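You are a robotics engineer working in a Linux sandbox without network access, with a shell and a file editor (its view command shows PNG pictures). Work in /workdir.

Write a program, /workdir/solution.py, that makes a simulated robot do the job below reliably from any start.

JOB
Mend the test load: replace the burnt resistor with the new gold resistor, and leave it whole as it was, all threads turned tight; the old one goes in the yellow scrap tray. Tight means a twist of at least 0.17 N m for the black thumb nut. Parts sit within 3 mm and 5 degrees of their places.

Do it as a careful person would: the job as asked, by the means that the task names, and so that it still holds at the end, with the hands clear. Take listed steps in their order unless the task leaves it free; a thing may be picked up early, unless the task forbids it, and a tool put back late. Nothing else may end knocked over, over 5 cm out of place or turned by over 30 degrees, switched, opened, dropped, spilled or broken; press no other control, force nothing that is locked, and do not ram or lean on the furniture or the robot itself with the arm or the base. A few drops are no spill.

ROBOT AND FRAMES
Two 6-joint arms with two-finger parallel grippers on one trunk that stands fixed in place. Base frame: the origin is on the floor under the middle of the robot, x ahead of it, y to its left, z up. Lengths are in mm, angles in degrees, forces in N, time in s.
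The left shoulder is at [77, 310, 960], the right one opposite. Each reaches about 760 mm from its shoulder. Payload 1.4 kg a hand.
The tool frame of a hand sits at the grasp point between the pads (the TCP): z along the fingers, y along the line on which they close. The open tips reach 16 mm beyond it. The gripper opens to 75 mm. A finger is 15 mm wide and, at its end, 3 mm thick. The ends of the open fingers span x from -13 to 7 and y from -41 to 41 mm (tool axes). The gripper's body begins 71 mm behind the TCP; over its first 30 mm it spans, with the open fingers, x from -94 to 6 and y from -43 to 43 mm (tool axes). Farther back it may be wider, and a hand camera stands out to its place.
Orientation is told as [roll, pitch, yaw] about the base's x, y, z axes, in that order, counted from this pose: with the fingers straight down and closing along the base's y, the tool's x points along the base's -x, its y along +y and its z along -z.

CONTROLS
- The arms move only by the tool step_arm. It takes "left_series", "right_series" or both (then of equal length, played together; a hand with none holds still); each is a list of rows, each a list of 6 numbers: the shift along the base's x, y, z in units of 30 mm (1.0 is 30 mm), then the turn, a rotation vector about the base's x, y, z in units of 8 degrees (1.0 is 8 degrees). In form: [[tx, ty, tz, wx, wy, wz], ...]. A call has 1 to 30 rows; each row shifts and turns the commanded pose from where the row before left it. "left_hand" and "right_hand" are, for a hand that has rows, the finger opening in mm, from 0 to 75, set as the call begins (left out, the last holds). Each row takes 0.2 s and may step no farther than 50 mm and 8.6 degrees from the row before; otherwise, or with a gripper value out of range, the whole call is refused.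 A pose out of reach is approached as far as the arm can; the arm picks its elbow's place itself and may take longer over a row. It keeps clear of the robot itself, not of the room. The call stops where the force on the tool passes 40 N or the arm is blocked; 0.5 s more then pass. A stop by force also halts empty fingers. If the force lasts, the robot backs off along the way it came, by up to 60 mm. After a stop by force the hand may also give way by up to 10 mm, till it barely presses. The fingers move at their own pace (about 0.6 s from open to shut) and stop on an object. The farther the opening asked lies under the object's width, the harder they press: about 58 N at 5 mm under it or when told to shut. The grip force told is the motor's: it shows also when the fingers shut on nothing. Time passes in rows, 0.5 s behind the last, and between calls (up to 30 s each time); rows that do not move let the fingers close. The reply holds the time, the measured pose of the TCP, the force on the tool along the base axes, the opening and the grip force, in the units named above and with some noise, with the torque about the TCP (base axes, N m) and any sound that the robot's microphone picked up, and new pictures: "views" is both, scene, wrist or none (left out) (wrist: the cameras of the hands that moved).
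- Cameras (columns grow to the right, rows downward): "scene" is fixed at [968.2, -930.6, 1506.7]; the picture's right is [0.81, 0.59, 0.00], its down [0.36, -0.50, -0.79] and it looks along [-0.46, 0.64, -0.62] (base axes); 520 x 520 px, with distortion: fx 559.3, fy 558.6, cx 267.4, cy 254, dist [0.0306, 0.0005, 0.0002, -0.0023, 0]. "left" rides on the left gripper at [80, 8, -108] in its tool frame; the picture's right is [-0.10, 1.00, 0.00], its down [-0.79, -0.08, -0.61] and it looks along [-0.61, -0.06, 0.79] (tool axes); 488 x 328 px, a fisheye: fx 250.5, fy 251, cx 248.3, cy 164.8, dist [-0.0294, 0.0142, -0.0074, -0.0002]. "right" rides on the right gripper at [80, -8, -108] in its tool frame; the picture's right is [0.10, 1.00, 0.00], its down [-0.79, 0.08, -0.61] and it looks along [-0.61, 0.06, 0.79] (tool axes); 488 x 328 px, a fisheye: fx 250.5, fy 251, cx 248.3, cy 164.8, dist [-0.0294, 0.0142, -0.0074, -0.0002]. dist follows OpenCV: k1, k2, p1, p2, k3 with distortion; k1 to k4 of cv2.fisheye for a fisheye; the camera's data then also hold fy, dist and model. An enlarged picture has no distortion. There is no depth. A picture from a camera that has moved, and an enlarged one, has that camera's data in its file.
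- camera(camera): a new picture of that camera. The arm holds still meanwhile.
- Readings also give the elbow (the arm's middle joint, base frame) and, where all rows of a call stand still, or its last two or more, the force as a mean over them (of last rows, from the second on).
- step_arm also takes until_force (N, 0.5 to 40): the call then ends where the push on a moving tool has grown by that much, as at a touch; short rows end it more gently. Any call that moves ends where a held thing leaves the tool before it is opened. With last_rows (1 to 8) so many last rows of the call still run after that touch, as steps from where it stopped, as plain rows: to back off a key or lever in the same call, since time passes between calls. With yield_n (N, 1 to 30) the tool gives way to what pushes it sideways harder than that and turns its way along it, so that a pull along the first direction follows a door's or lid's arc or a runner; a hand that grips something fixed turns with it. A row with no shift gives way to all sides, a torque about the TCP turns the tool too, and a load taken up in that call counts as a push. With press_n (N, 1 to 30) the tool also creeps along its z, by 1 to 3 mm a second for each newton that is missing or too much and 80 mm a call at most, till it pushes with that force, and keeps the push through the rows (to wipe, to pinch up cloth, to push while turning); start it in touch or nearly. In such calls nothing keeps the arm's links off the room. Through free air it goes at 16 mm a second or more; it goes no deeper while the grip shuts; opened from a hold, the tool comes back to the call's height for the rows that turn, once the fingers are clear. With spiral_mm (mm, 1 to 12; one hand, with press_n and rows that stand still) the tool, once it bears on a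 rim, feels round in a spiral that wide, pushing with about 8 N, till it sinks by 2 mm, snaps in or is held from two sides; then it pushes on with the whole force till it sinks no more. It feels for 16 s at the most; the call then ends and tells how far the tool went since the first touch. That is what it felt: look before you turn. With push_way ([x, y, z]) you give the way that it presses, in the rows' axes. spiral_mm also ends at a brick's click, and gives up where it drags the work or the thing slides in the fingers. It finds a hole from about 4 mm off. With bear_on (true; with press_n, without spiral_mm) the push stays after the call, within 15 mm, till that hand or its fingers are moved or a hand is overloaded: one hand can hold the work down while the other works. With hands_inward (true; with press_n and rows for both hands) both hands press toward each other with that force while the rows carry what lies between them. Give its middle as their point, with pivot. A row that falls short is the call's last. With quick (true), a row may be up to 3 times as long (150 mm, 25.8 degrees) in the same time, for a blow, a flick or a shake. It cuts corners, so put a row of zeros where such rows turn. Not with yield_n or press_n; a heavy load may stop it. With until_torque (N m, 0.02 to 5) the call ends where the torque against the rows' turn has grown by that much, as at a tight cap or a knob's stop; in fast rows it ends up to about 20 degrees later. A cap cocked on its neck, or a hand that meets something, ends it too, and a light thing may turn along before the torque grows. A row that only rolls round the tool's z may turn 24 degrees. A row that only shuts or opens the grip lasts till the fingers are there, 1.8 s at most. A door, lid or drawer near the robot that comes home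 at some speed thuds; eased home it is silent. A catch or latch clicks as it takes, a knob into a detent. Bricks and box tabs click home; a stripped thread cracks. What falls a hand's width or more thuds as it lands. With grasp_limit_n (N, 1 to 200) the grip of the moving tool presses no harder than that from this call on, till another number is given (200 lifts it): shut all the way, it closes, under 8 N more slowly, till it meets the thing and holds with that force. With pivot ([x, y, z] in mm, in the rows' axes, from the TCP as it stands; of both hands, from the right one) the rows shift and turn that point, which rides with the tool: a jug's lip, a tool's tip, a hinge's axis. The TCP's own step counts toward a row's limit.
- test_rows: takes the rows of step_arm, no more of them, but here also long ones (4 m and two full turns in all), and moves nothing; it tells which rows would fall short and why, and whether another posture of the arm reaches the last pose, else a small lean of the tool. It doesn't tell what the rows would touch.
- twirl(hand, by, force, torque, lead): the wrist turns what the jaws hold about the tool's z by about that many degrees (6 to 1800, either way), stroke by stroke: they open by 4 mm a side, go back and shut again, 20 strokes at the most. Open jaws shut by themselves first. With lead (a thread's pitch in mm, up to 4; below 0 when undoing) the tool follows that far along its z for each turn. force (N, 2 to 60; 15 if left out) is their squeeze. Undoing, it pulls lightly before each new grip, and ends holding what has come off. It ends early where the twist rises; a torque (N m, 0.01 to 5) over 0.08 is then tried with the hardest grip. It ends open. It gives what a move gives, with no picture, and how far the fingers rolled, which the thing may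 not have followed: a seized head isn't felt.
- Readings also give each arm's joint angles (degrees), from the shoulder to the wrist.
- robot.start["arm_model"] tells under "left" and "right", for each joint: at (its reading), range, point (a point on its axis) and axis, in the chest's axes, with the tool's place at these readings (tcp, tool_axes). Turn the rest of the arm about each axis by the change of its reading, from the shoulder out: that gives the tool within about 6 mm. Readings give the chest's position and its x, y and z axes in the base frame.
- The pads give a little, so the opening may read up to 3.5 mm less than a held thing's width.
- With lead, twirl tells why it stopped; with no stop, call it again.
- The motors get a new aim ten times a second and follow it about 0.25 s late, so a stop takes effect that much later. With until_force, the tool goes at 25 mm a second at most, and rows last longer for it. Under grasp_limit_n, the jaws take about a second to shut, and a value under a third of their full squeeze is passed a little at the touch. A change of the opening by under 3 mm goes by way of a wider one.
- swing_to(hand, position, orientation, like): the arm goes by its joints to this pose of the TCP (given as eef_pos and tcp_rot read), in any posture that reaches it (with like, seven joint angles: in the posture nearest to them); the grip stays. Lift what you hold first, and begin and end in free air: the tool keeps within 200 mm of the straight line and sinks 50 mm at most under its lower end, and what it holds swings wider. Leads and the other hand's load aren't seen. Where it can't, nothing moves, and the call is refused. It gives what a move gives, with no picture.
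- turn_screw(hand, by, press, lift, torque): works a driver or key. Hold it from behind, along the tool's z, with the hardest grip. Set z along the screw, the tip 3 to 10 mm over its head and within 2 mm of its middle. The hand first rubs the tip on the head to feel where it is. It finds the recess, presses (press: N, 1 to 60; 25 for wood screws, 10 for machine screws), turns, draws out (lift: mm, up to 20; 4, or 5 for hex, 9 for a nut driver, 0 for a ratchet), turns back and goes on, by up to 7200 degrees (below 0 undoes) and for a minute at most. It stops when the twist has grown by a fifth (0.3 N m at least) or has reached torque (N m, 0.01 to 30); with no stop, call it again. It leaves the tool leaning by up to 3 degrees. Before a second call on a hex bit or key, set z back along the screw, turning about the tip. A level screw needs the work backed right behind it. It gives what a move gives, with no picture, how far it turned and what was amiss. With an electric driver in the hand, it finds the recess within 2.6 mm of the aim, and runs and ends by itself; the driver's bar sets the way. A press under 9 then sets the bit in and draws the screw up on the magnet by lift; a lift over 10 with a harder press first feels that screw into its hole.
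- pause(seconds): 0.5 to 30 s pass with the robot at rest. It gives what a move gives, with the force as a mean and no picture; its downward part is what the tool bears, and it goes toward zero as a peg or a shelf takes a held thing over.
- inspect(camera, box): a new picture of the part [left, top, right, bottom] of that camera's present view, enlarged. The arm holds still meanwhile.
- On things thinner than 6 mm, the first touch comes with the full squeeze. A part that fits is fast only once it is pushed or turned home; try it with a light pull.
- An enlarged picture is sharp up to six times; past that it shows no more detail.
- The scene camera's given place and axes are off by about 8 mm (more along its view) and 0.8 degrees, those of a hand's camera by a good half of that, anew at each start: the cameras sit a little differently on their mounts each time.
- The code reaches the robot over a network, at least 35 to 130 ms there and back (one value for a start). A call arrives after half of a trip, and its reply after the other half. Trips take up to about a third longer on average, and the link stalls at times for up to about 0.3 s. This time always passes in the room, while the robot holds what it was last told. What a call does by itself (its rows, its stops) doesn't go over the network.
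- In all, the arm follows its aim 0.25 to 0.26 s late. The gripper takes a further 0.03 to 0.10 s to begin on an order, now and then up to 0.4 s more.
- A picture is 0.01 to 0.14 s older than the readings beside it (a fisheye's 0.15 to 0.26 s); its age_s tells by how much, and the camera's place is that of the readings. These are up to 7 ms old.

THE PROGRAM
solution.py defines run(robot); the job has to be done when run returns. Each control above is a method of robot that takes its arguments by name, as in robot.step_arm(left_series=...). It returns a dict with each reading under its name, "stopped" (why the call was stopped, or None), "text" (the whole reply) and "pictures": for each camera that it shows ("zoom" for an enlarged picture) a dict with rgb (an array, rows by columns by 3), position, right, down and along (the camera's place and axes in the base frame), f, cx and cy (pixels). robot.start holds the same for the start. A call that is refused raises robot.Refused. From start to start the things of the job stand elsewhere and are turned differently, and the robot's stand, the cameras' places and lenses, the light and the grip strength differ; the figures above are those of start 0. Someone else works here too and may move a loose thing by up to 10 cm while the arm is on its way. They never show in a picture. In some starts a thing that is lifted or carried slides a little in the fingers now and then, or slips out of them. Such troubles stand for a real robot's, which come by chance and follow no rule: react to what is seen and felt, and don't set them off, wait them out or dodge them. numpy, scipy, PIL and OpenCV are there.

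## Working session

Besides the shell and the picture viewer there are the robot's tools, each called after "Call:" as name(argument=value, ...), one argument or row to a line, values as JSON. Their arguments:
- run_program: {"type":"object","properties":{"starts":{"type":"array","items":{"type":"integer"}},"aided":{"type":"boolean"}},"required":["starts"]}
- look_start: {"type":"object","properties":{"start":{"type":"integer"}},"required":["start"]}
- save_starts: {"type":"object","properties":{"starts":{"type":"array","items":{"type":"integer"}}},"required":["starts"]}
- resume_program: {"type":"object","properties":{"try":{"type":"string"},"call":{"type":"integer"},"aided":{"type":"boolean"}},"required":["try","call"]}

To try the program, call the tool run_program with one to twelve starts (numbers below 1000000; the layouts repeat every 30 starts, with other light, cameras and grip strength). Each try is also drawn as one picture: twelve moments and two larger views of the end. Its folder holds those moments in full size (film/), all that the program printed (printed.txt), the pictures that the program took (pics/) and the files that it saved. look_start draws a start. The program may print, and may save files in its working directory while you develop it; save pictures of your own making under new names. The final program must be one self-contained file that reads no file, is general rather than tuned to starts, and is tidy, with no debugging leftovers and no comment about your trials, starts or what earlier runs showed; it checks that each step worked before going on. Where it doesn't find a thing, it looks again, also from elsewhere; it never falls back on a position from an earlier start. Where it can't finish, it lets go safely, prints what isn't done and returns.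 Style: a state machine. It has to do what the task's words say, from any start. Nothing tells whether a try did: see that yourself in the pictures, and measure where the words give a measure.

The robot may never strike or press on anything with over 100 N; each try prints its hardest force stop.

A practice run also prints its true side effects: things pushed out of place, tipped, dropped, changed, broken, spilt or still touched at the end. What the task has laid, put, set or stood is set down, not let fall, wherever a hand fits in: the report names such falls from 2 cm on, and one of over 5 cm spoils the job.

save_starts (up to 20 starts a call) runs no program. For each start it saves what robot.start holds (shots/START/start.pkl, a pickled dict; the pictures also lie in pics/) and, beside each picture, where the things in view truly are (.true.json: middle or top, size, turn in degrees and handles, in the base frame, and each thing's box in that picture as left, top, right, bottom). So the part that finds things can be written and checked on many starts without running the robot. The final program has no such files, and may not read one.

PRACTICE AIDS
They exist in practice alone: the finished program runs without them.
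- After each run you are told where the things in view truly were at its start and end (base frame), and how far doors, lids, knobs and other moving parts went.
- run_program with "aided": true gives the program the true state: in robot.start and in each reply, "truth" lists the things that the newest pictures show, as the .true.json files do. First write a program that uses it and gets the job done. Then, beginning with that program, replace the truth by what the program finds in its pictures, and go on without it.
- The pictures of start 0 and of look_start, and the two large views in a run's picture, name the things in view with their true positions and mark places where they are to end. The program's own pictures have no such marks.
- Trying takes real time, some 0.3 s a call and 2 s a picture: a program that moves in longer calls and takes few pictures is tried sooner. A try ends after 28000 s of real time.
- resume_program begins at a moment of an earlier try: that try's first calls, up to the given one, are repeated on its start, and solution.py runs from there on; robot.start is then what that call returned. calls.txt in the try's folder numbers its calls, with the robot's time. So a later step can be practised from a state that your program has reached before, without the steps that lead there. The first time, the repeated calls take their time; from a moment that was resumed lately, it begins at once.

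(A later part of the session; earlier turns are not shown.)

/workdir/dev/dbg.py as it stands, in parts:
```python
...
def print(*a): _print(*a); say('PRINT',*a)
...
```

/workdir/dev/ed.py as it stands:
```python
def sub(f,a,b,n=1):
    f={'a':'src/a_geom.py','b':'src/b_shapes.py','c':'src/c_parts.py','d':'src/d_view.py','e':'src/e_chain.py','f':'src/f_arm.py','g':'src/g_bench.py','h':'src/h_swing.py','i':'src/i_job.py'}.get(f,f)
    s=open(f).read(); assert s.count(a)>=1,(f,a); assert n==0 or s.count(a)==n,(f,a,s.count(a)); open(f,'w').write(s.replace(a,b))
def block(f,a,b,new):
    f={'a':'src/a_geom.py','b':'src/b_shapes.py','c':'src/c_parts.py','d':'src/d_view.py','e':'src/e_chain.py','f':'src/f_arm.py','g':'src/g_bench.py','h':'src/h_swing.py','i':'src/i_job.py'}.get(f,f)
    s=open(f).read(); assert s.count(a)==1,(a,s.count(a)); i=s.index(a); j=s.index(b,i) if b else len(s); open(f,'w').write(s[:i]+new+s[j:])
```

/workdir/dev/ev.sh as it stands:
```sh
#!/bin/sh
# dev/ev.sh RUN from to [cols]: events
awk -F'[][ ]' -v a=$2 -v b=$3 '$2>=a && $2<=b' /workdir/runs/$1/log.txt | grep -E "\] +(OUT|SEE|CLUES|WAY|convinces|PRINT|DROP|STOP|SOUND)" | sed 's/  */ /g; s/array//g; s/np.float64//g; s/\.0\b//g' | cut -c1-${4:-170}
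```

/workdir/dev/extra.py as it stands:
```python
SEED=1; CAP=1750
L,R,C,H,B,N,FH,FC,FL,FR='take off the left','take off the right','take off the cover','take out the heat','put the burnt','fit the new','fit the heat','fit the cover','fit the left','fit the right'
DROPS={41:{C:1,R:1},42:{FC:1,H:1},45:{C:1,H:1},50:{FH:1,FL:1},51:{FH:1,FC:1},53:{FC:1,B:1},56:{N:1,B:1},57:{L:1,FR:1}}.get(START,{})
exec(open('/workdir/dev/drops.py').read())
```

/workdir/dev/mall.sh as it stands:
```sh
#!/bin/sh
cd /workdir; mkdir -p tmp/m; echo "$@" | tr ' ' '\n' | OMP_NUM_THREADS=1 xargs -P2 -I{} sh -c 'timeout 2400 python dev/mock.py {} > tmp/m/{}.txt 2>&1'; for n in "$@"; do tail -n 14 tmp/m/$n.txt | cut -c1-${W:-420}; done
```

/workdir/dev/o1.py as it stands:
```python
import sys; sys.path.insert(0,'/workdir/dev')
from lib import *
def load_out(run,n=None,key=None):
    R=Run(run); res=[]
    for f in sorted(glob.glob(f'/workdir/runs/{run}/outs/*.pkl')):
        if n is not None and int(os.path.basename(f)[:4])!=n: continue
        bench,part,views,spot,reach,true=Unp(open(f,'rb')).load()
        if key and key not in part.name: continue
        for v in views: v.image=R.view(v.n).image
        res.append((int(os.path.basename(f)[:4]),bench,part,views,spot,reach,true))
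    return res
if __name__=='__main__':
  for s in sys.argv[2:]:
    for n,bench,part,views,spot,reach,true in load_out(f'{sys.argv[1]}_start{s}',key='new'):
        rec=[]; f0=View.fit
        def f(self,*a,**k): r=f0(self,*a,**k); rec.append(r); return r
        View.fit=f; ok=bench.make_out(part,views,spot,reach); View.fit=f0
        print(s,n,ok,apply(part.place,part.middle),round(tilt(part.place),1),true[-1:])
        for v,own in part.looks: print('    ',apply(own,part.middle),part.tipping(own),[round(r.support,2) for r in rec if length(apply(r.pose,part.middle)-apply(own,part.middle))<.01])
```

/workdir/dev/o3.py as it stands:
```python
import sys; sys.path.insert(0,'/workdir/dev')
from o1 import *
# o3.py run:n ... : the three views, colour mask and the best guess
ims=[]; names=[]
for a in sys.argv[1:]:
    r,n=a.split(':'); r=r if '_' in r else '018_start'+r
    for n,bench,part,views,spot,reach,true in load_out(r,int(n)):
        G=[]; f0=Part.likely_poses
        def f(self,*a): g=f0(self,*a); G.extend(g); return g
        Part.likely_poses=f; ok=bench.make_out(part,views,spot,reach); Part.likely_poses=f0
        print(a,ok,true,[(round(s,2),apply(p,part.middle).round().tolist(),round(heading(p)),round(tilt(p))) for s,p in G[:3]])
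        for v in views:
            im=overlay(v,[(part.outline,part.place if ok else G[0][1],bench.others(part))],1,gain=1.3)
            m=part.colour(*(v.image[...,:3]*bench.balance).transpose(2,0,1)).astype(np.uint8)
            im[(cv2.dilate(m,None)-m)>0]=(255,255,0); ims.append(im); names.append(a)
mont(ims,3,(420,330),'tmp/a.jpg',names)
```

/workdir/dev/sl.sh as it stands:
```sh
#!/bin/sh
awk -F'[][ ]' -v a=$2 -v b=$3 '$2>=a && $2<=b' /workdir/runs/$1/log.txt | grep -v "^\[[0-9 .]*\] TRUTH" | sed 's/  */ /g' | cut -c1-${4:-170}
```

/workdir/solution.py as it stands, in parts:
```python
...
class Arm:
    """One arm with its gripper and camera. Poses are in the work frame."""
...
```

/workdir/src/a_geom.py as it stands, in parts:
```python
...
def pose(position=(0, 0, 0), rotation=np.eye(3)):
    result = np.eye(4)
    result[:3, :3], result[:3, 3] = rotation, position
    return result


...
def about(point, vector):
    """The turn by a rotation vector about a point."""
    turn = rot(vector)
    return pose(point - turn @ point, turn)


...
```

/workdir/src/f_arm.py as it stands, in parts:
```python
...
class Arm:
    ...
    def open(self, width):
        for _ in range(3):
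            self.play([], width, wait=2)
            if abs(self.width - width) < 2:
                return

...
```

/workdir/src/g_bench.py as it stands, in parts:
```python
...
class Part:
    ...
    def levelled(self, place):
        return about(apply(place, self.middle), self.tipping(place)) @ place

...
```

```bash
cd /workdir && dev/ev.sh 019_start56 255 296 190 | grep -v "convinces\|CLUES"; dev/sl.sh 019_start56 274 284 200; dev/ev.sh 019_start46 417 440 190
```

```text
[258 482.1] WAY 0.69 (0, 18, 32, 10.5, 0, 0, 0, 0) [ 0. 22. 0.]
[270 499.4] SOUND pop | ['heard: pop']
[278 508.5] SEE scrap tray (([ 0.4, -178.5, 19.5]), 0, 0) TRUE [([0, -175, 21], -90, 0)]
[280 511.3] DROP burnt resistor from [ -13.52 -162.76 56.03] tilt 12.66
[283 516.4] PRINT Could not put the burnt resistor in the scrap tray: forced drop
[295 532.8] OUT burnt resistor [ -15.04 -165.79] (([ -13.8, -169.1, 18. ]), -3, 0) TRUE [([-13, -167, 22], -91, 0)]
[274 503.5] comes_free.feel at [-0.5 0.1 47.2] [-0. 21. 0.] err [-0.5 0.1 -0.1 0.1 0.4 0. ] F [ 0.4 -0.5 -2.6] M [ 0.01 -0.04 -0.02] w 17.3 34.7
[275 503.5] fit case12 [ 0.12 -0.22 0.97] [-0.07 -0.14 -0.03] d [ 0.12 -0.22 0.97] sup 0.92 456
[276 505.0] lift.go at [-0.8 0.5 59.6] [-0. 21. 0.] err [-0.3 0.4 0.5 0. 0. 0. ] F [ 0.4 -0.6 -2.7] M [-0.04 -0.02 -0.02] w 17.3 35.1
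[276 505.0] STATE carry | put the burnt resistor in the scrap tray tries 0.25
[277 508.5] travel.go at [ -39.1 -138. 98.3] [-50. 8. -0.] err [-1.5 -1.5 0.5 -0.2 -0. 0. ] F [-5. 4.3 -1.3] M [-0.03 -0.04 0.01] w 17.3 34.6
[278 508.5] fit TRAY_OUTLINE [ 0.45 -178.22 6.51] [ 1.19 -0.19 -0.01] d [ 2.47 0.21 -1.26] sup 0.75 91
[278 508.5] convinces scrap tray True 0.75 91
[278 508.5] SEE scrap tray (array([ 0.4, -178.5, 19.5]), 0, 0) TRUE [([0.0, -175.0, 21.0], -90.0, 0)]
[279 510.0] go.p at [ -24.5 -151.4 85.1] [-48. 13. 0.] err [ 1.7 0.2 0.7 0. -0.2 0.2] F [ 1.7 -2.3 1.1] M [0.03 0.05 0. ] w 17.3 35.1
[280 511.3] p.go at [ -13.7 -166.4 71.9] [-47. 11. 7.] err [-0.3 -1.3 1.3 0.1 -0.2 -0.1] F [-4.3 7.2 -2.2] M [-0.01 0. -0.02] w 17.3 34.4
[280 511.3] DROP burnt resistor from [ -13.52 -162.76 56.03] tilt 12.66
[281 512.5] go.p at [ 0.1 -179.3 74.3] [-47. 11. 7.] err [ 0.6 -0.7 2.4 0. -0.4 -0.1] F [-2.8 3. 0.7] M [-0.06 -0.01 -0.01] w 33.1 0.0
[282 513.8] p.go at [ -0.2 -180.4 108.4] [-47. 17. 8.] err [-0.3 -1.2 -0.9 0.3 -0.1 -0.3] F [ 5. -4.9 2. ] M [ 0. -0.01 -0.04] w 33.1 0.1
[283 516.4] p.shut at [ 1. -181. 111.9] [-47. 18. 8.] err [ 0.7 -1.7 2.6 -0.1 -0.6 -0.3] F [ 0.6 -0.3 0.7] M [ 0.06 -0.06 -0.03] w 0.0 38.9
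[283 516.4] PRINT Could not put the burnt resistor in the scrap tray: forced drop
[283 516.4] STATE recover | put the burnt resistor in the scrap tray tries 1
[284 517.5] recover.relax at [ 1. -181.3 112.4] [-47. 18. 8.] err [-0. -0.3 0.5 -0.1 -0.1 -0. ] F [-2.1 4. -2.2] M [-0.01 0. -0.02] w 0.0 39.3
[417 676.7] convinces heat sink False 0.21 66
[417 676.7] SEE fails heat sink (([ 1.8, 279.6, 9.4]), 91, 0) TRUE [([-55, 279, 8], 1, 0)]
[417 676.7] PRINT Could not fit the heat sink: the heat sink does not show where it should be
[421 682.6] CLUES heat sink [[-25, 267], [106, 547]] [0.77 0.82 0.91]
[427 692.8] convinces heat sink False 0.22 452
[427 692.8] convinces heat sink False 0.21 507
[427 692.8] convinces heat sink True 0.27 367
[427 692.8] convinces heat sink False 0.23 305
[427 692.8] convinces heat sink False 0.25 517
[427 692.8] convinces heat sink False 0.22 452
[427 692.8] convinces heat sink False 0.21 507
[427 692.8] convinces heat sink True 0.27 367
[427 692.8] convinces heat sink False 0.23 305
[427 692.8] convinces heat sink False 0.25 517
[427 692.8] convinces heat sink False 0.22 452
[427 692.8] convinces heat sink True 0.34 411
[427 692.8] convinces heat sink False 0.21 422
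[427 692.8] convinces heat sink True 0.3 365
[427 692.8] convinces heat sink False 0.24 357
[427 692.8] convinces heat sink False 0.2 423
[427 692.8] convinces heat sink True 0.39 434
[427 692.8] convinces heat sink True 0.26 397
[427 692.8] convinces heat sink True 0.29 382
[427 692.8] convinces heat sink False 0.2 357
[427 692.8] convinces heat sink False 0.22 365
[427 692.8] convinces heat sink True 0.3 390
[427 692.8] convinces heat sink False 0.21 354
[427 692.8] convinces heat sink True 0.34 392
[427 692.8] convinces heat sink False 0.21 308
[427 692.8] convinces heat sink False 0.22 452
[427 692.8] convinces heat sink False 0.21 507
[427 692.8] convinces heat sink True 0.27 367
[427 692.8] convinces heat sink False 0.23 305
[427 692.8] convinces heat sink False 0.25 517
[427 692.8] convinces heat sink False 0.22 452
[427 692.8] convinces heat sink True 0.34 411
[427 692.8] convinces heat sink False 0.21 422
[427 692.8] convinces heat sink True 0.3 365
[427 692.8] convinces heat sink False 0.24 357
[427 692.8] convinces heat sink False 0.2 423
[427 692.8] convinces heat sink True 0.39 434
[427 692.8] convinces heat sink True 0.26 397
[427 692.8] convinces heat sink True 0.29 382
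[427 692.8] convinces heat sink False 0.2 357
[427 692.8] convinces heat sink False 0.22 365
[427 692.8] convinces heat sink True 0.3 390
[427 692.8] convinces heat sink False 0.21 354
[427 692.8] convinces heat sink True 0.34 392
[427 692.8] convinces heat sink False 0.21 308
[427 692.8] convinces heat sink True 0.33 413
[427 692.8] convinces heat sink False 0.21 360
[427 692.8] convinces heat sink True 0.27 401
[427 692.8] convinces heat sink False 0.25 330
[427 692.8] convinces heat sink True 0.38 367
[427 692.8] convinces heat sink True 0.38 363
[427 692.8] convinces heat sink False 0.24 328
[427 692.8] convinces heat sink True 0.28 409
[427 692.8] convinces heat sink False 0.21 355
[427 692.8] convinces heat sink False 0.22 359
[427 692.8] convinces heat sink True 0.27 382
[427 692.8] convinces heat sink False 0.16 366
[427 692.8] convinces heat sink True 0.3 347
[427 692.8] convinces heat sink True 0.32 326
[427 692.8] convinces heat sink False 0.24 324
[427 692.8] OUT heat sink [-24.65 267.33] False TRUE [([-55, 279, 8], 1, 0)]
[433 726.9] convinces heat sink True 0.25 157
[433 726.9] convinces heat sink False 0.19 131
[433 726.9] convinces heat sink False 0.2 201
[433 726.9] convinces heat sink False 0.22 156
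[433 726.9] convinces heat sink False 0.18 226
[433 726.9] convinces heat sink True 0.25 157
[433 726.9] convinces heat sink False 0.19 131
[433 726.9] convinces heat sink False 0.2 201
[433 726.9] convinces heat sink False 0.22 156
[433 726.9] convinces heat sink False 0.18 226
[433 726.9] convinces heat sink True 0.25 157
[433 726.9] convinces heat sink True 0.31 167
[433 726.9] convinces heat sink False 0.24 128
[433 726.9] convinces heat sink True 0.29 153
[433 726.9] convinces heat sink True 0.26 161
[433 726.9] convinces heat sink True 0.31 218
[433 726.9] convinces heat sink True 0.34 231
[433 726.9] convinces heat sink True 0.28 215
[433 726.9] convinces heat sink True 0.25 210
[433 726.9] convinces heat sink True 0.31 186
[433 726.9] convinces heat sink False 0.14 137
[433 726.9] convinces heat sink False 0.24 139
[433 726.9] convinces heat sink False 0.19 130
[433 726.9] convinces heat sink False 0.24 113
[433 726.9] convinces heat sink False 0.23 113
[433 726.9] convinces heat sink True 0.25 157
[433 726.9] convinces heat sink False 0.19 131
[433 726.9] convinces heat sink False 0.2 201
[433 726.9] convinces heat sink False 0.22 156
[433 726.9] convinces heat sink False 0.18 226
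[433 726.9] convinces heat sink True 0.25 157
[433 726.9] convinces heat sink True 0.31 167
[433 726.9] convinces heat sink False 0.24 128
[433 726.9] convinces heat sink True 0.29 153
[433 726.9] convinces heat sink True 0.26 161
[433 726.9] convinces heat sink True 0.31 218
[433 726.9] convinces heat sink True 0.34 231
[433 726.9] convinces heat sink True 0.28 215
[433 726.9] convinces heat sink True 0.25 210
[433 726.9] convinces heat sink True 0.31 186
[433 726.9] convinces heat sink False 0.14 137
[433 726.9] convinces heat sink False 0.24 139
[433 726.9] convinces heat sink False 0.19 130
[433 726.9] convinces heat sink False 0.24 113
[433 726.9] convinces heat sink False 0.23 113
[433 726.9] convinces heat sink True 0.28 174
[433 726.9] convinces heat sink True 0.28 174
[433 726.9] convinces heat sink True 0.3 156
[433 726.9] convinces heat sink True 0.33 181
[433 726.9] convinces heat sink True 0.28 173
[433 726.9] convinces heat sink True 0.27 228
[433 726.9] convinces heat sink True 0.34 248
[433 726.9] convinces heat sink True 0.28 218
[433 726.9] convinces heat sink True 0.3 238
[433 726.9] convinces heat sink True 0.32 182
[433 726.9] convinces heat sink True 0.29 161
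[433 726.9] convinces heat sink True 0.25 140
[433 726.9] convinces heat sink True 0.26 174
[433 726.9] convinces heat sink True 0.3 160
[433 726.9] convinces heat sink True 0.27 169
[433 726.9] OUT heat sink [105.7 547.42] False TRUE [([-55, 279, 8], 1, 0)]
[439 753.9] convinces heat sink True 0.3 349
[439 753.9] convinces heat sink False 0.2 346
[439 753.9] convinces heat sink False 0.2 258
[439 753.9] convinces heat sink True 0.29 397
[439 753.9] convinces heat sink False 0.23 471
[439 753.9] convinces heat sink True 0.3 349
[439 753.9] convinces heat sink False 0.2 346
[439 753.9] convinces heat sink False 0.2 258
[439 753.9] convinces heat sink True 0.29 397
[439 753.9] convinces heat sink False 0.23 471
[439 753.9] convinces heat sink True 0.3 349
[439 753.9] convinces heat sink True 0.37 368
[439 753.9] convinces heat sink True 0.26 381
[439 753.9] convinces heat sink True 0.35 311
[439 753.9] convinces heat sink False 0.21 337
[439 753.9] convinces heat sink False 0.24 364
[439 753.9] convinces heat sink True 0.54 407
[439 753.9] convinces heat sink True 0.26 400
[439 753.9] convinces heat sink True 0.39 384
[439 753.9] convinces heat sink False 0.23 374
[439 753.9] convinces heat sink False 0.21 313
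[439 753.9] convinces heat sink True 0.28 345
[439 753.9] convinces heat sink False 0.21 309
[439 753.9] convinces heat sink True 0.32 323
[439 753.9] convinces heat sink False 0.23 294
[439 753.9] convinces heat sink True 0.3 349
[439 753.9] convinces heat sink False 0.2 346
[439 753.9] convinces heat sink False 0.2 258
[439 753.9] convinces heat sink True 0.29 397
[439 753.9] convinces heat sink False 0.23 471
[439 753.9] convinces heat sink True 0.3 349
[439 753.9] convinces heat sink True 0.37 368
[439 753.9] convinces heat sink True 0.26 381
[439 753.9] convinces heat sink True 0.35 311
[439 753.9] convinces heat sink False 0.21 337
[439 753.9] convinces heat sink False 0.24 364
[439 753.9] convinces heat sink True 0.54 407
[439 753.9] convinces heat sink True 0.26 400
[439 753.9] convinces heat sink True 0.39 384
[439 753.9] convinces heat sink False 0.23 374
[439 753.9] convinces heat sink False 0.21 313
[439 753.9] convinces heat sink True 0.28 345
[439 753.9] convinces heat sink False 0.21 309
[439 753.9] convinces heat sink True 0.32 323
[439 753.9] convinces heat sink False 0.23 294
[439 753.9] convinces heat sink True 0.29 384
[439 753.9] convinces heat sink True 0.31 384
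[439 753.9] convinces heat sink False 0.23 331
[439 753.9] convinces heat sink True 0.32 313
[439 753.9] convinces heat sink False 0.22 364
[439 753.9] convinces heat sink True 0.28 397
[439 753.9] convinces heat sink True 0.39 412
[439 753.9] convinces heat sink False 0.22 356
[439 753.9] convinces heat sink True 0.26 417
[439 753.9] convinces heat sink True 0.27 427
[439 753.9] convinces heat sink True 0.27 355
[439 753.9] convinces heat sink True 0.37 361
[439 753.9] convinces heat sink False 0.24 325
[439 753.9] convinces heat sink True 0.26 281
[439 753.9] convinces heat sink False 0.22 285
[439 753.9] convinces heat sink True 0.54 407
[439 753.9] OUT heat sink [ 1.77 279.61] (([-54. , 270.8, 9.9]), 91, 3) TRUE [([-55, 279, 8], 1, 0)]
[439 753.9] WAY 7.27 (-90, 36, 54, 3.5, 0, 0, 0, 0) [-1. 22. 3.]
```

```bash
cd /workdir && python3 dev/o3.py 019_start46:427 019_start46:439
```

```text
019_start46:427 False [([-55.0, 279.0, 8.0], 1.0, 0)] [(np.float64(0.79), [-42.0, 272.0, 15.0], -89, 33), (np.float64(0.72), [-35.0, 277.0, 11.0], 88, 1), (np.float64(0.68), [-45.0, 283.0, 17.0], 90, 40)]
019_start46:439 True [([-55.0, 279.0, 8.0], 1.0, 0)] [(np.float64(0.7), [-40.0, 273.0, 15.0], -90, 29), (np.float64(0.6), [-38.0, 282.0, 14.0], -84, 23), (np.float64(0.59), [-27.0, 271.0, 21.0], 102, 23)]
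```

View /workdir/tmp/a.jpg

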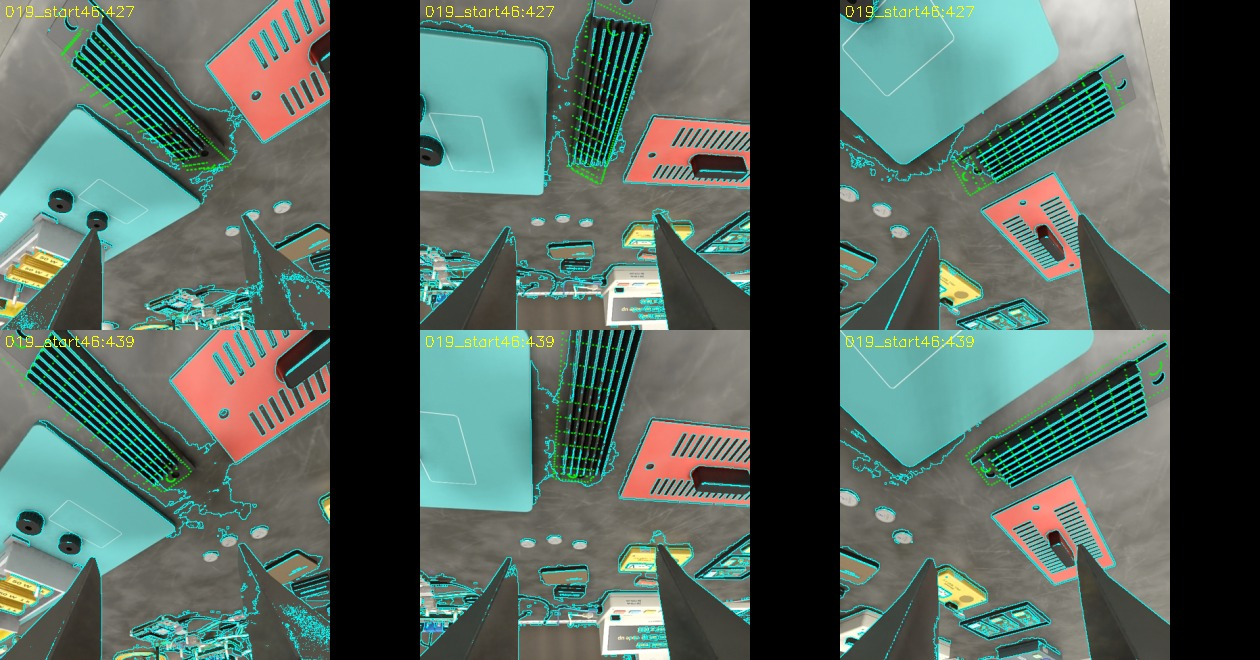

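```bash
cd /workdir && cat > tmp/e.py <<'EOF'
from ed import sub, block
sub('g','''        return [place @ about(self.middle, [0, roll, 0]) @ pose([0, shift, 0])
                for roll, shift in product((0, -18, 18), (0, -13, 13, -26, 26))]
''','''        rolled = [self.levelled(place), *(place @ about(self.middle, [0, roll, 0]) for roll in (0, -18, 18))]
        return [each @ pose([0, shift, 0]) for each, shift in product(rolled, (0, -13, 13, -26, 26))]
''')
EOF
PYTHONPATH=dev python3 tmp/e.py; timeout 560 python3 dev/o4.py sink 019_start46 019_start42 019_start45 019_start50 019_start51 20 | cut -c1-200
```

```text
019_start46 427 heat  [-25 267] OK [-55, 279, 9] 91 0 sup [0.68, 0.4, 0.39] 22s | hull 0.79 [-42, 273, 13] -89 33 | true ([-55, 279, 8], 91, 0)
019_start46 433 heat  [106 547] -- sup [0.34, 0.33, 0.32] 25s | hull 0.59 [179, 706, 38] 11 28 | true
019_start46 439 heat  [  2 280] OK [-55, 276, 8] 90 0 sup [0.68, 0.54, 0.46] 20s | hull 0.7 [-40, 274, 13] -90 29 | true ([-55, 279, 8], 91, 0)
019_start42 254 heat  [ 45 160] -- sup [0.35, 0.3, 0.29] 36s | hull 0.75 [56, 125, 29] 58 43 | true ([-1, 163, 36], 52, 0)
019_start42 260 heat  [108 546] -- sup [] 6s | hull 0.43 [234, 587, 18] -97 15 | true
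019_start42 266 heat  [ 112 -199] -- sup [0.28, 0.27, 0.26] 27s | hull 0.51 [261, -277, 52] -96 10 | true
019_start42 272 heat  [  3 238] OK [0, 164, 39] 52 0 sup [0.72, 0.47, 0.27] 8s | hull 0.81 [-1, 171, 37] -127 13 | true ([-1, 163, 36], 52, 0)
019_start45 317 heat  [ 17 230] OK [-3, 232, 19] 71 0 sup [0.81, 0.23, 0.22] 9s | hull 0.76 [22, 224, 20] 69 19 | true ([-4, 232, 16], 72, 0)
019_start50 443 heat  [ 6 33] OK [-14, 34, 56] 22 5 sup [0.66, 0.35, 0.28] 9s | hull 0.85 [-13, 37, 53] -157 25 | true ([-14, 36, 54], 22, 7)
019_start51 370 heat  [ 30 146] OK [28, 152, 21] 62 7 sup [0.48, 0.4, 0.35] 36s | hull 0.88 [48, 138, 24] 60 16 | true ([28, 151, 23], 62, 26)
20 846 heat  [ -3 192] OK [1, 198, 16] 63 0 sup [0.7, 0.6, 0.26] 8s | hull 0.9 [-7, 199, 21] -116 25 | true ([-1, 198, 16], 63, 0)
20 878 heat  [ 32 156] OK [32, 161, 20] 87 26 sup [0.77, 0.43, 0.41] 34s | hull 0.93 [38, 162, 21] 88 5 | true ([29, 162, 23], 86, 27)
20 884 heat  [ 114 -215] -- sup [] 2s | hull 0.24 [-3, -94, 24] 97 54 | true
20 893 heat  [ 6 28] -- sup [0.31, 0.3, 0.28] 16s | hull 0.84 [66, 192, 28] 0 43 | true
20 906 heat  [ 57 157] OK [30, 162, 20] -93 24 sup [0.45, 0.32, 0.3] 30s | hull 0.93 [42, 163, 20] -87 6 | true ([29, 162, 23], 86, 27)
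20 939 heat  [ 15 221] OK [2, 216, 16] -90 0 sup [0.7, 0.35, 0.18] 5s | hull 0.81 [9, 216, 19] 89 4 | true ([1, 214, 16], 90, 0)
```

```bash
cd /workdir && cat > tmp/t3.py <<'EOF'
import re,glob,sys
for f in sorted(glob.glob(f'runs/{sys.argv[1]}_start*/log.txt')):
    out=[];cur=None
    for l in open(f):
        if 'STATE tighten' in l: cur=[]; out.append(cur)
        m=re.search(r'twist (-?[\d.]+)',l)
        if m and cur is not None: cur.append(float(m.group(1)))
    snd=[re.search(r'SOUND (\S+)',l).group(1) for l in open(f) if 'SOUND' in l]
    print(f.split('/')[1][4:],[(len(c),c[0],c[-5:]) for c in out],snd)
EOF
python3 tmp/t3.py 019
```

```text
start34 [(12, 0.07, [0.111, 0.217, 0.108, 0.397, 0.432]), (11, 0.081, [0.138, 0.268, 0.322, 0.414, 0.491])] ['pop', 'snap']
start38 [(24, 0.076, [0.214, 0.284, 0.207, 0.456, 0.39]), (28, 0.047, [0.155, 0.326, 0.307, 0.485, 0.504])] ['pop', 'snap']
start41 [(27, 0.109, [0.326, 0.278, 0.336, 0.395, 0.521]), (11, 0.085, [0.113, 0.151, 0.145, 0.4, 0.357])] ['pop', 'snap']
start42 [(26, 0.036, [0.142, 0.29, 0.214, 0.334, 0.386]), (23, 0.063, [0.131, 0.2, 0.335, 0.403, 0.419])] ['pop', 'snap']
start45 [(50, 0.063, [0.26, 0.3, 0.281, 0.343, 0.43]), (14, 0.087, [0.349, 0.075, 0.296, 0.397, 0.618])] ['pop', 'snap']
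start46 [(14, 0.072, [0.124, 0.272, 0.221, 0.346, 0.437]), (20, 0.073, [0.199, 0.259, 0.34, 0.379, 0.435])] ['pop', 'snap']
start48 [(14, 0.083, [0.254, 0.301, 0.329, 0.427, 0.498]), (21, 0.064, [0.243, 0.329, 0.225, 0.421, 0.401])] ['pop', 'snap']
start50 [(13, 0.121, [0.222, 0.247, 0.308, 0.398, 0.469]), (17, 0.085, [0.076, 0.187, 0.175, 0.349, 0.396])] ['pop', 'snap']
start51 [(26, 0.042, [0.218, 0.189, 0.207, 0.378, 0.352]), (24, 0.066, [0.194, 0.218, 0.304, 0.392, 0.499])] ['pop', 'snap']
start53 [(11, 0.055, [0.155, 0.199, 0.251, 0.335, 0.374]), (17, 0.084, [0.126, 0.113, 0.345, 0.395, 0.415])] ['pop', 'snap']
start56 [(24, 0.042, [0.17, 0.134, 0.311, 0.491, 0.502]), (15, 0.018, [0.105, 0.18, 0.168, 0.333, 0.373])] ['pop', 'snap']
start57 [(27, 0.019, [0.142, 0.168, 0.219, 0.38, 0.447])] ['pop', 'snap']
```

```bash
cd /workdir && cat > tmp/t3.py <<'EOF'
import re,glob,sys,ast
for f in sorted(glob.glob(f'runs/{sys.argv[1]}_start*/log.txt'))[:12]:
    out=[];cur=None
    for l in open(f):
        if 'STATE tighten' in l: cur=[]; out.append(cur); left='left' in l
        m=re.search(r'twist (-?[\d.]+) (\[.*\])',l)
        if m and cur is not None:
            T=ast.literal_eval(m.group(2))
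            if T: 
                t=(max if left else min)(T,key=lambda t:t[0][1]); cur.append((float(m.group(1)),t[1],len(T)))
    print(f.split('/')[1][4:],[[(round(a,2),int(b)) for a,b,c in c[-7:]] for c in out])
EOF
python3 tmp/t3.py 019
```

```text
start34 [[(0.09, 20), (0.04, 20), (0.11, 20), (0.22, 20), (0.11, 20), (0.4, 20), (0.43, 20)], [(0.08, 54), (0.1, 41), (0.14, 30), (0.27, 18), (0.32, 14), (0.41, 9), (0.49, 5)]]
start38 [[(0.18, 12), (0.1, 12), (0.21, 12), (0.28, 12), (0.21, 12), (0.46, 12), (0.39, 12)], [(0.08, 70), (0.17, 58), (0.15, 54), (0.33, 49), (0.31, 44), (0.48, 39), (0.5, 35)]]
start41 [[(0.22, 51), (0.24, 51), (0.33, 51), (0.28, 51), (0.34, 51), (0.4, 51), (0.52, 51)], [(0.12, 108), (0.09, 95), (0.11, 84), (0.15, 72), (0.14, 60), (0.4, 49), (0.36, 44)]]
start42 [[(0.1, 24), (0.21, 24), (0.14, 24), (0.29, 24), (0.21, 24), (0.33, 24), (0.39, 24)], [(0.15, 125), (0.11, 125), (0.13, 121), (0.2, 115), (0.34, 111), (0.4, 107), (0.42, 101)]]
start45 [[(0.26, 5), (0.25, 5), (0.26, 5), (0.3, 5), (0.28, 5), (0.34, 5), (0.43, 5)], [(0.1, 42), (0.11, 30), (0.35, 18), (0.07, 18), (0.3, 16), (0.4, 12), (0.62, 8)]]
start46 [[(0.11, -16), (0.09, -16), (0.12, -16), (0.27, -16), (0.22, -16), (0.35, -16), (0.44, -16)], [(0.09, 12), (0.16, 8), (0.2, -4), (0.26, -9), (0.34, -13), (0.38, -18), (0.43, -22)]]
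start48 [[(0.1, -17), (0.17, -17), (0.25, -17), (0.3, -17), (0.33, -17), (0.43, -17), (0.5, -17)], [(0.08, 12), (0.12, 7), (0.24, -5), (0.33, -9), (0.23, -13), (0.42, -18), (0.4, -23)]]
start50 [[(0.03, 11), (0.1, 11), (0.22, 11), (0.25, 11), (0.31, 11), (0.4, 11), (0.47, 11)], [(0.17, 24), (0.04, 24), (0.08, 20), (0.19, 16), (0.17, 11), (0.35, 6), (0.4, 2)]]
start51 [[(0.08, 7), (0.16, 7), (0.22, 7), (0.19, 7), (0.21, 7), (0.38, 7), (0.35, 7)], [(0.1, 77), (0.1, 73), (0.19, 68), (0.22, 64), (0.3, 59), (0.39, 54), (0.5, 49)]]
start53 [[(0.06, -54), (0.07, -54), (0.15, -54), (0.2, -54), (0.25, -54), (0.34, -54), (0.37, -54)], [(0.08, -25), (0.11, -29), (0.13, -34), (0.11, -47), (0.34, -58), (0.4, -62), (0.41, -67)]]
start56 [[(0.06, 56), (0.16, 56), (0.17, 56), (0.13, 56), (0.31, 56), (0.49, 56), (0.5, 56)], [(0.1, 165), (0.1, 153), (0.1, 141), (0.18, 129), (0.17, 125), (0.33, 120), (0.37, 115)]]
start57 [[(0.12, -123), (0.15, -123), (0.14, -123), (0.17, -123), (0.22, -123), (0.38, -123), (0.45, -123)]]
```

```bash
cd /workdir && cat > tmp/e.py <<'EOF'
from ed import sub, block
sub('i','''            except (Setback, self.robot.Refused) as setback:
                print(f"Could not {self.agenda[0].words}: {setback}")''','''            except self.mishaps as mishap:
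                print(f"Could not {self.agenda[0].words}: {mishap}")''')
sub('i','suppress(Setback, self.robot.Refused)','suppress(*self.mishaps)',3)
sub('i','''        self.robot, self.arm, self.right = robot, Arm(robot, "left"), Arm(robot, "right")
''','''        self.arm, self.right = Arm(robot, "left"), Arm(robot, "right")
        self.mishaps = Setback, robot.Refused, ValueError, cv2.error
''')
EOF
PYTHONPATH=dev python3 tmp/e.py; grep -n "self.robot" src/i_job.py; : > dev/extra.py; dev/mall.sh 3 1 2>&1 | cut -c1-200; cat src/[a-z]_*.py > solution.py; python3 -m pyflakes solution.py 2>/dev/null; awk 'length>130' solution.py | wc -l; wc solution.py; cp -r src old/src_run020
```

```text
The test load is mended.
3 calls 689 pics 162 t 983 cpu 35 set() (np.float64(3.3), 'cover', 559) spare [ 0.   0.2 16.1] 0 [0, 0, 0, 0, 0, 0, 0] nuts [np.float64(-0.08), np.float64(-0.08)]
    left >[  0 132]-100t0/[-10  22] right>[ 50 132]-100t0/[-10  22] cover>[  0 414]0t0/[ 0 22] heat >[  0 280]90t0/[ 0 22] burnt>[   0 -175]-45t0/[-45  22] new r>[-20 200]0t0/[90 22] new r>[0 0]0t0/[ 
The test load is mended.
1 calls 756 pics 170 t 1034 cpu 35 set() (np.float64(3.1), 'cover', 44) spare [ 0.  0. 16.] 0 [0, 0, 0, 0, 0, 0, 0] nuts [np.float64(-0.08), np.float64(-0.08)]
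    left >[  0 132]-120t0/[-30  22] right>[-50 132]-120t0/[-30  29] cover>[  0 414]0t0/[ 0 22] heat >[  0 280]90t0/[ 0 22] burnt>[   0 -175]-60t0/[-60  40] new r>[-20 200]0t0/[-90  22] new r>[0 0]0t0/
2
  2017  12414 103526 solution.py
```

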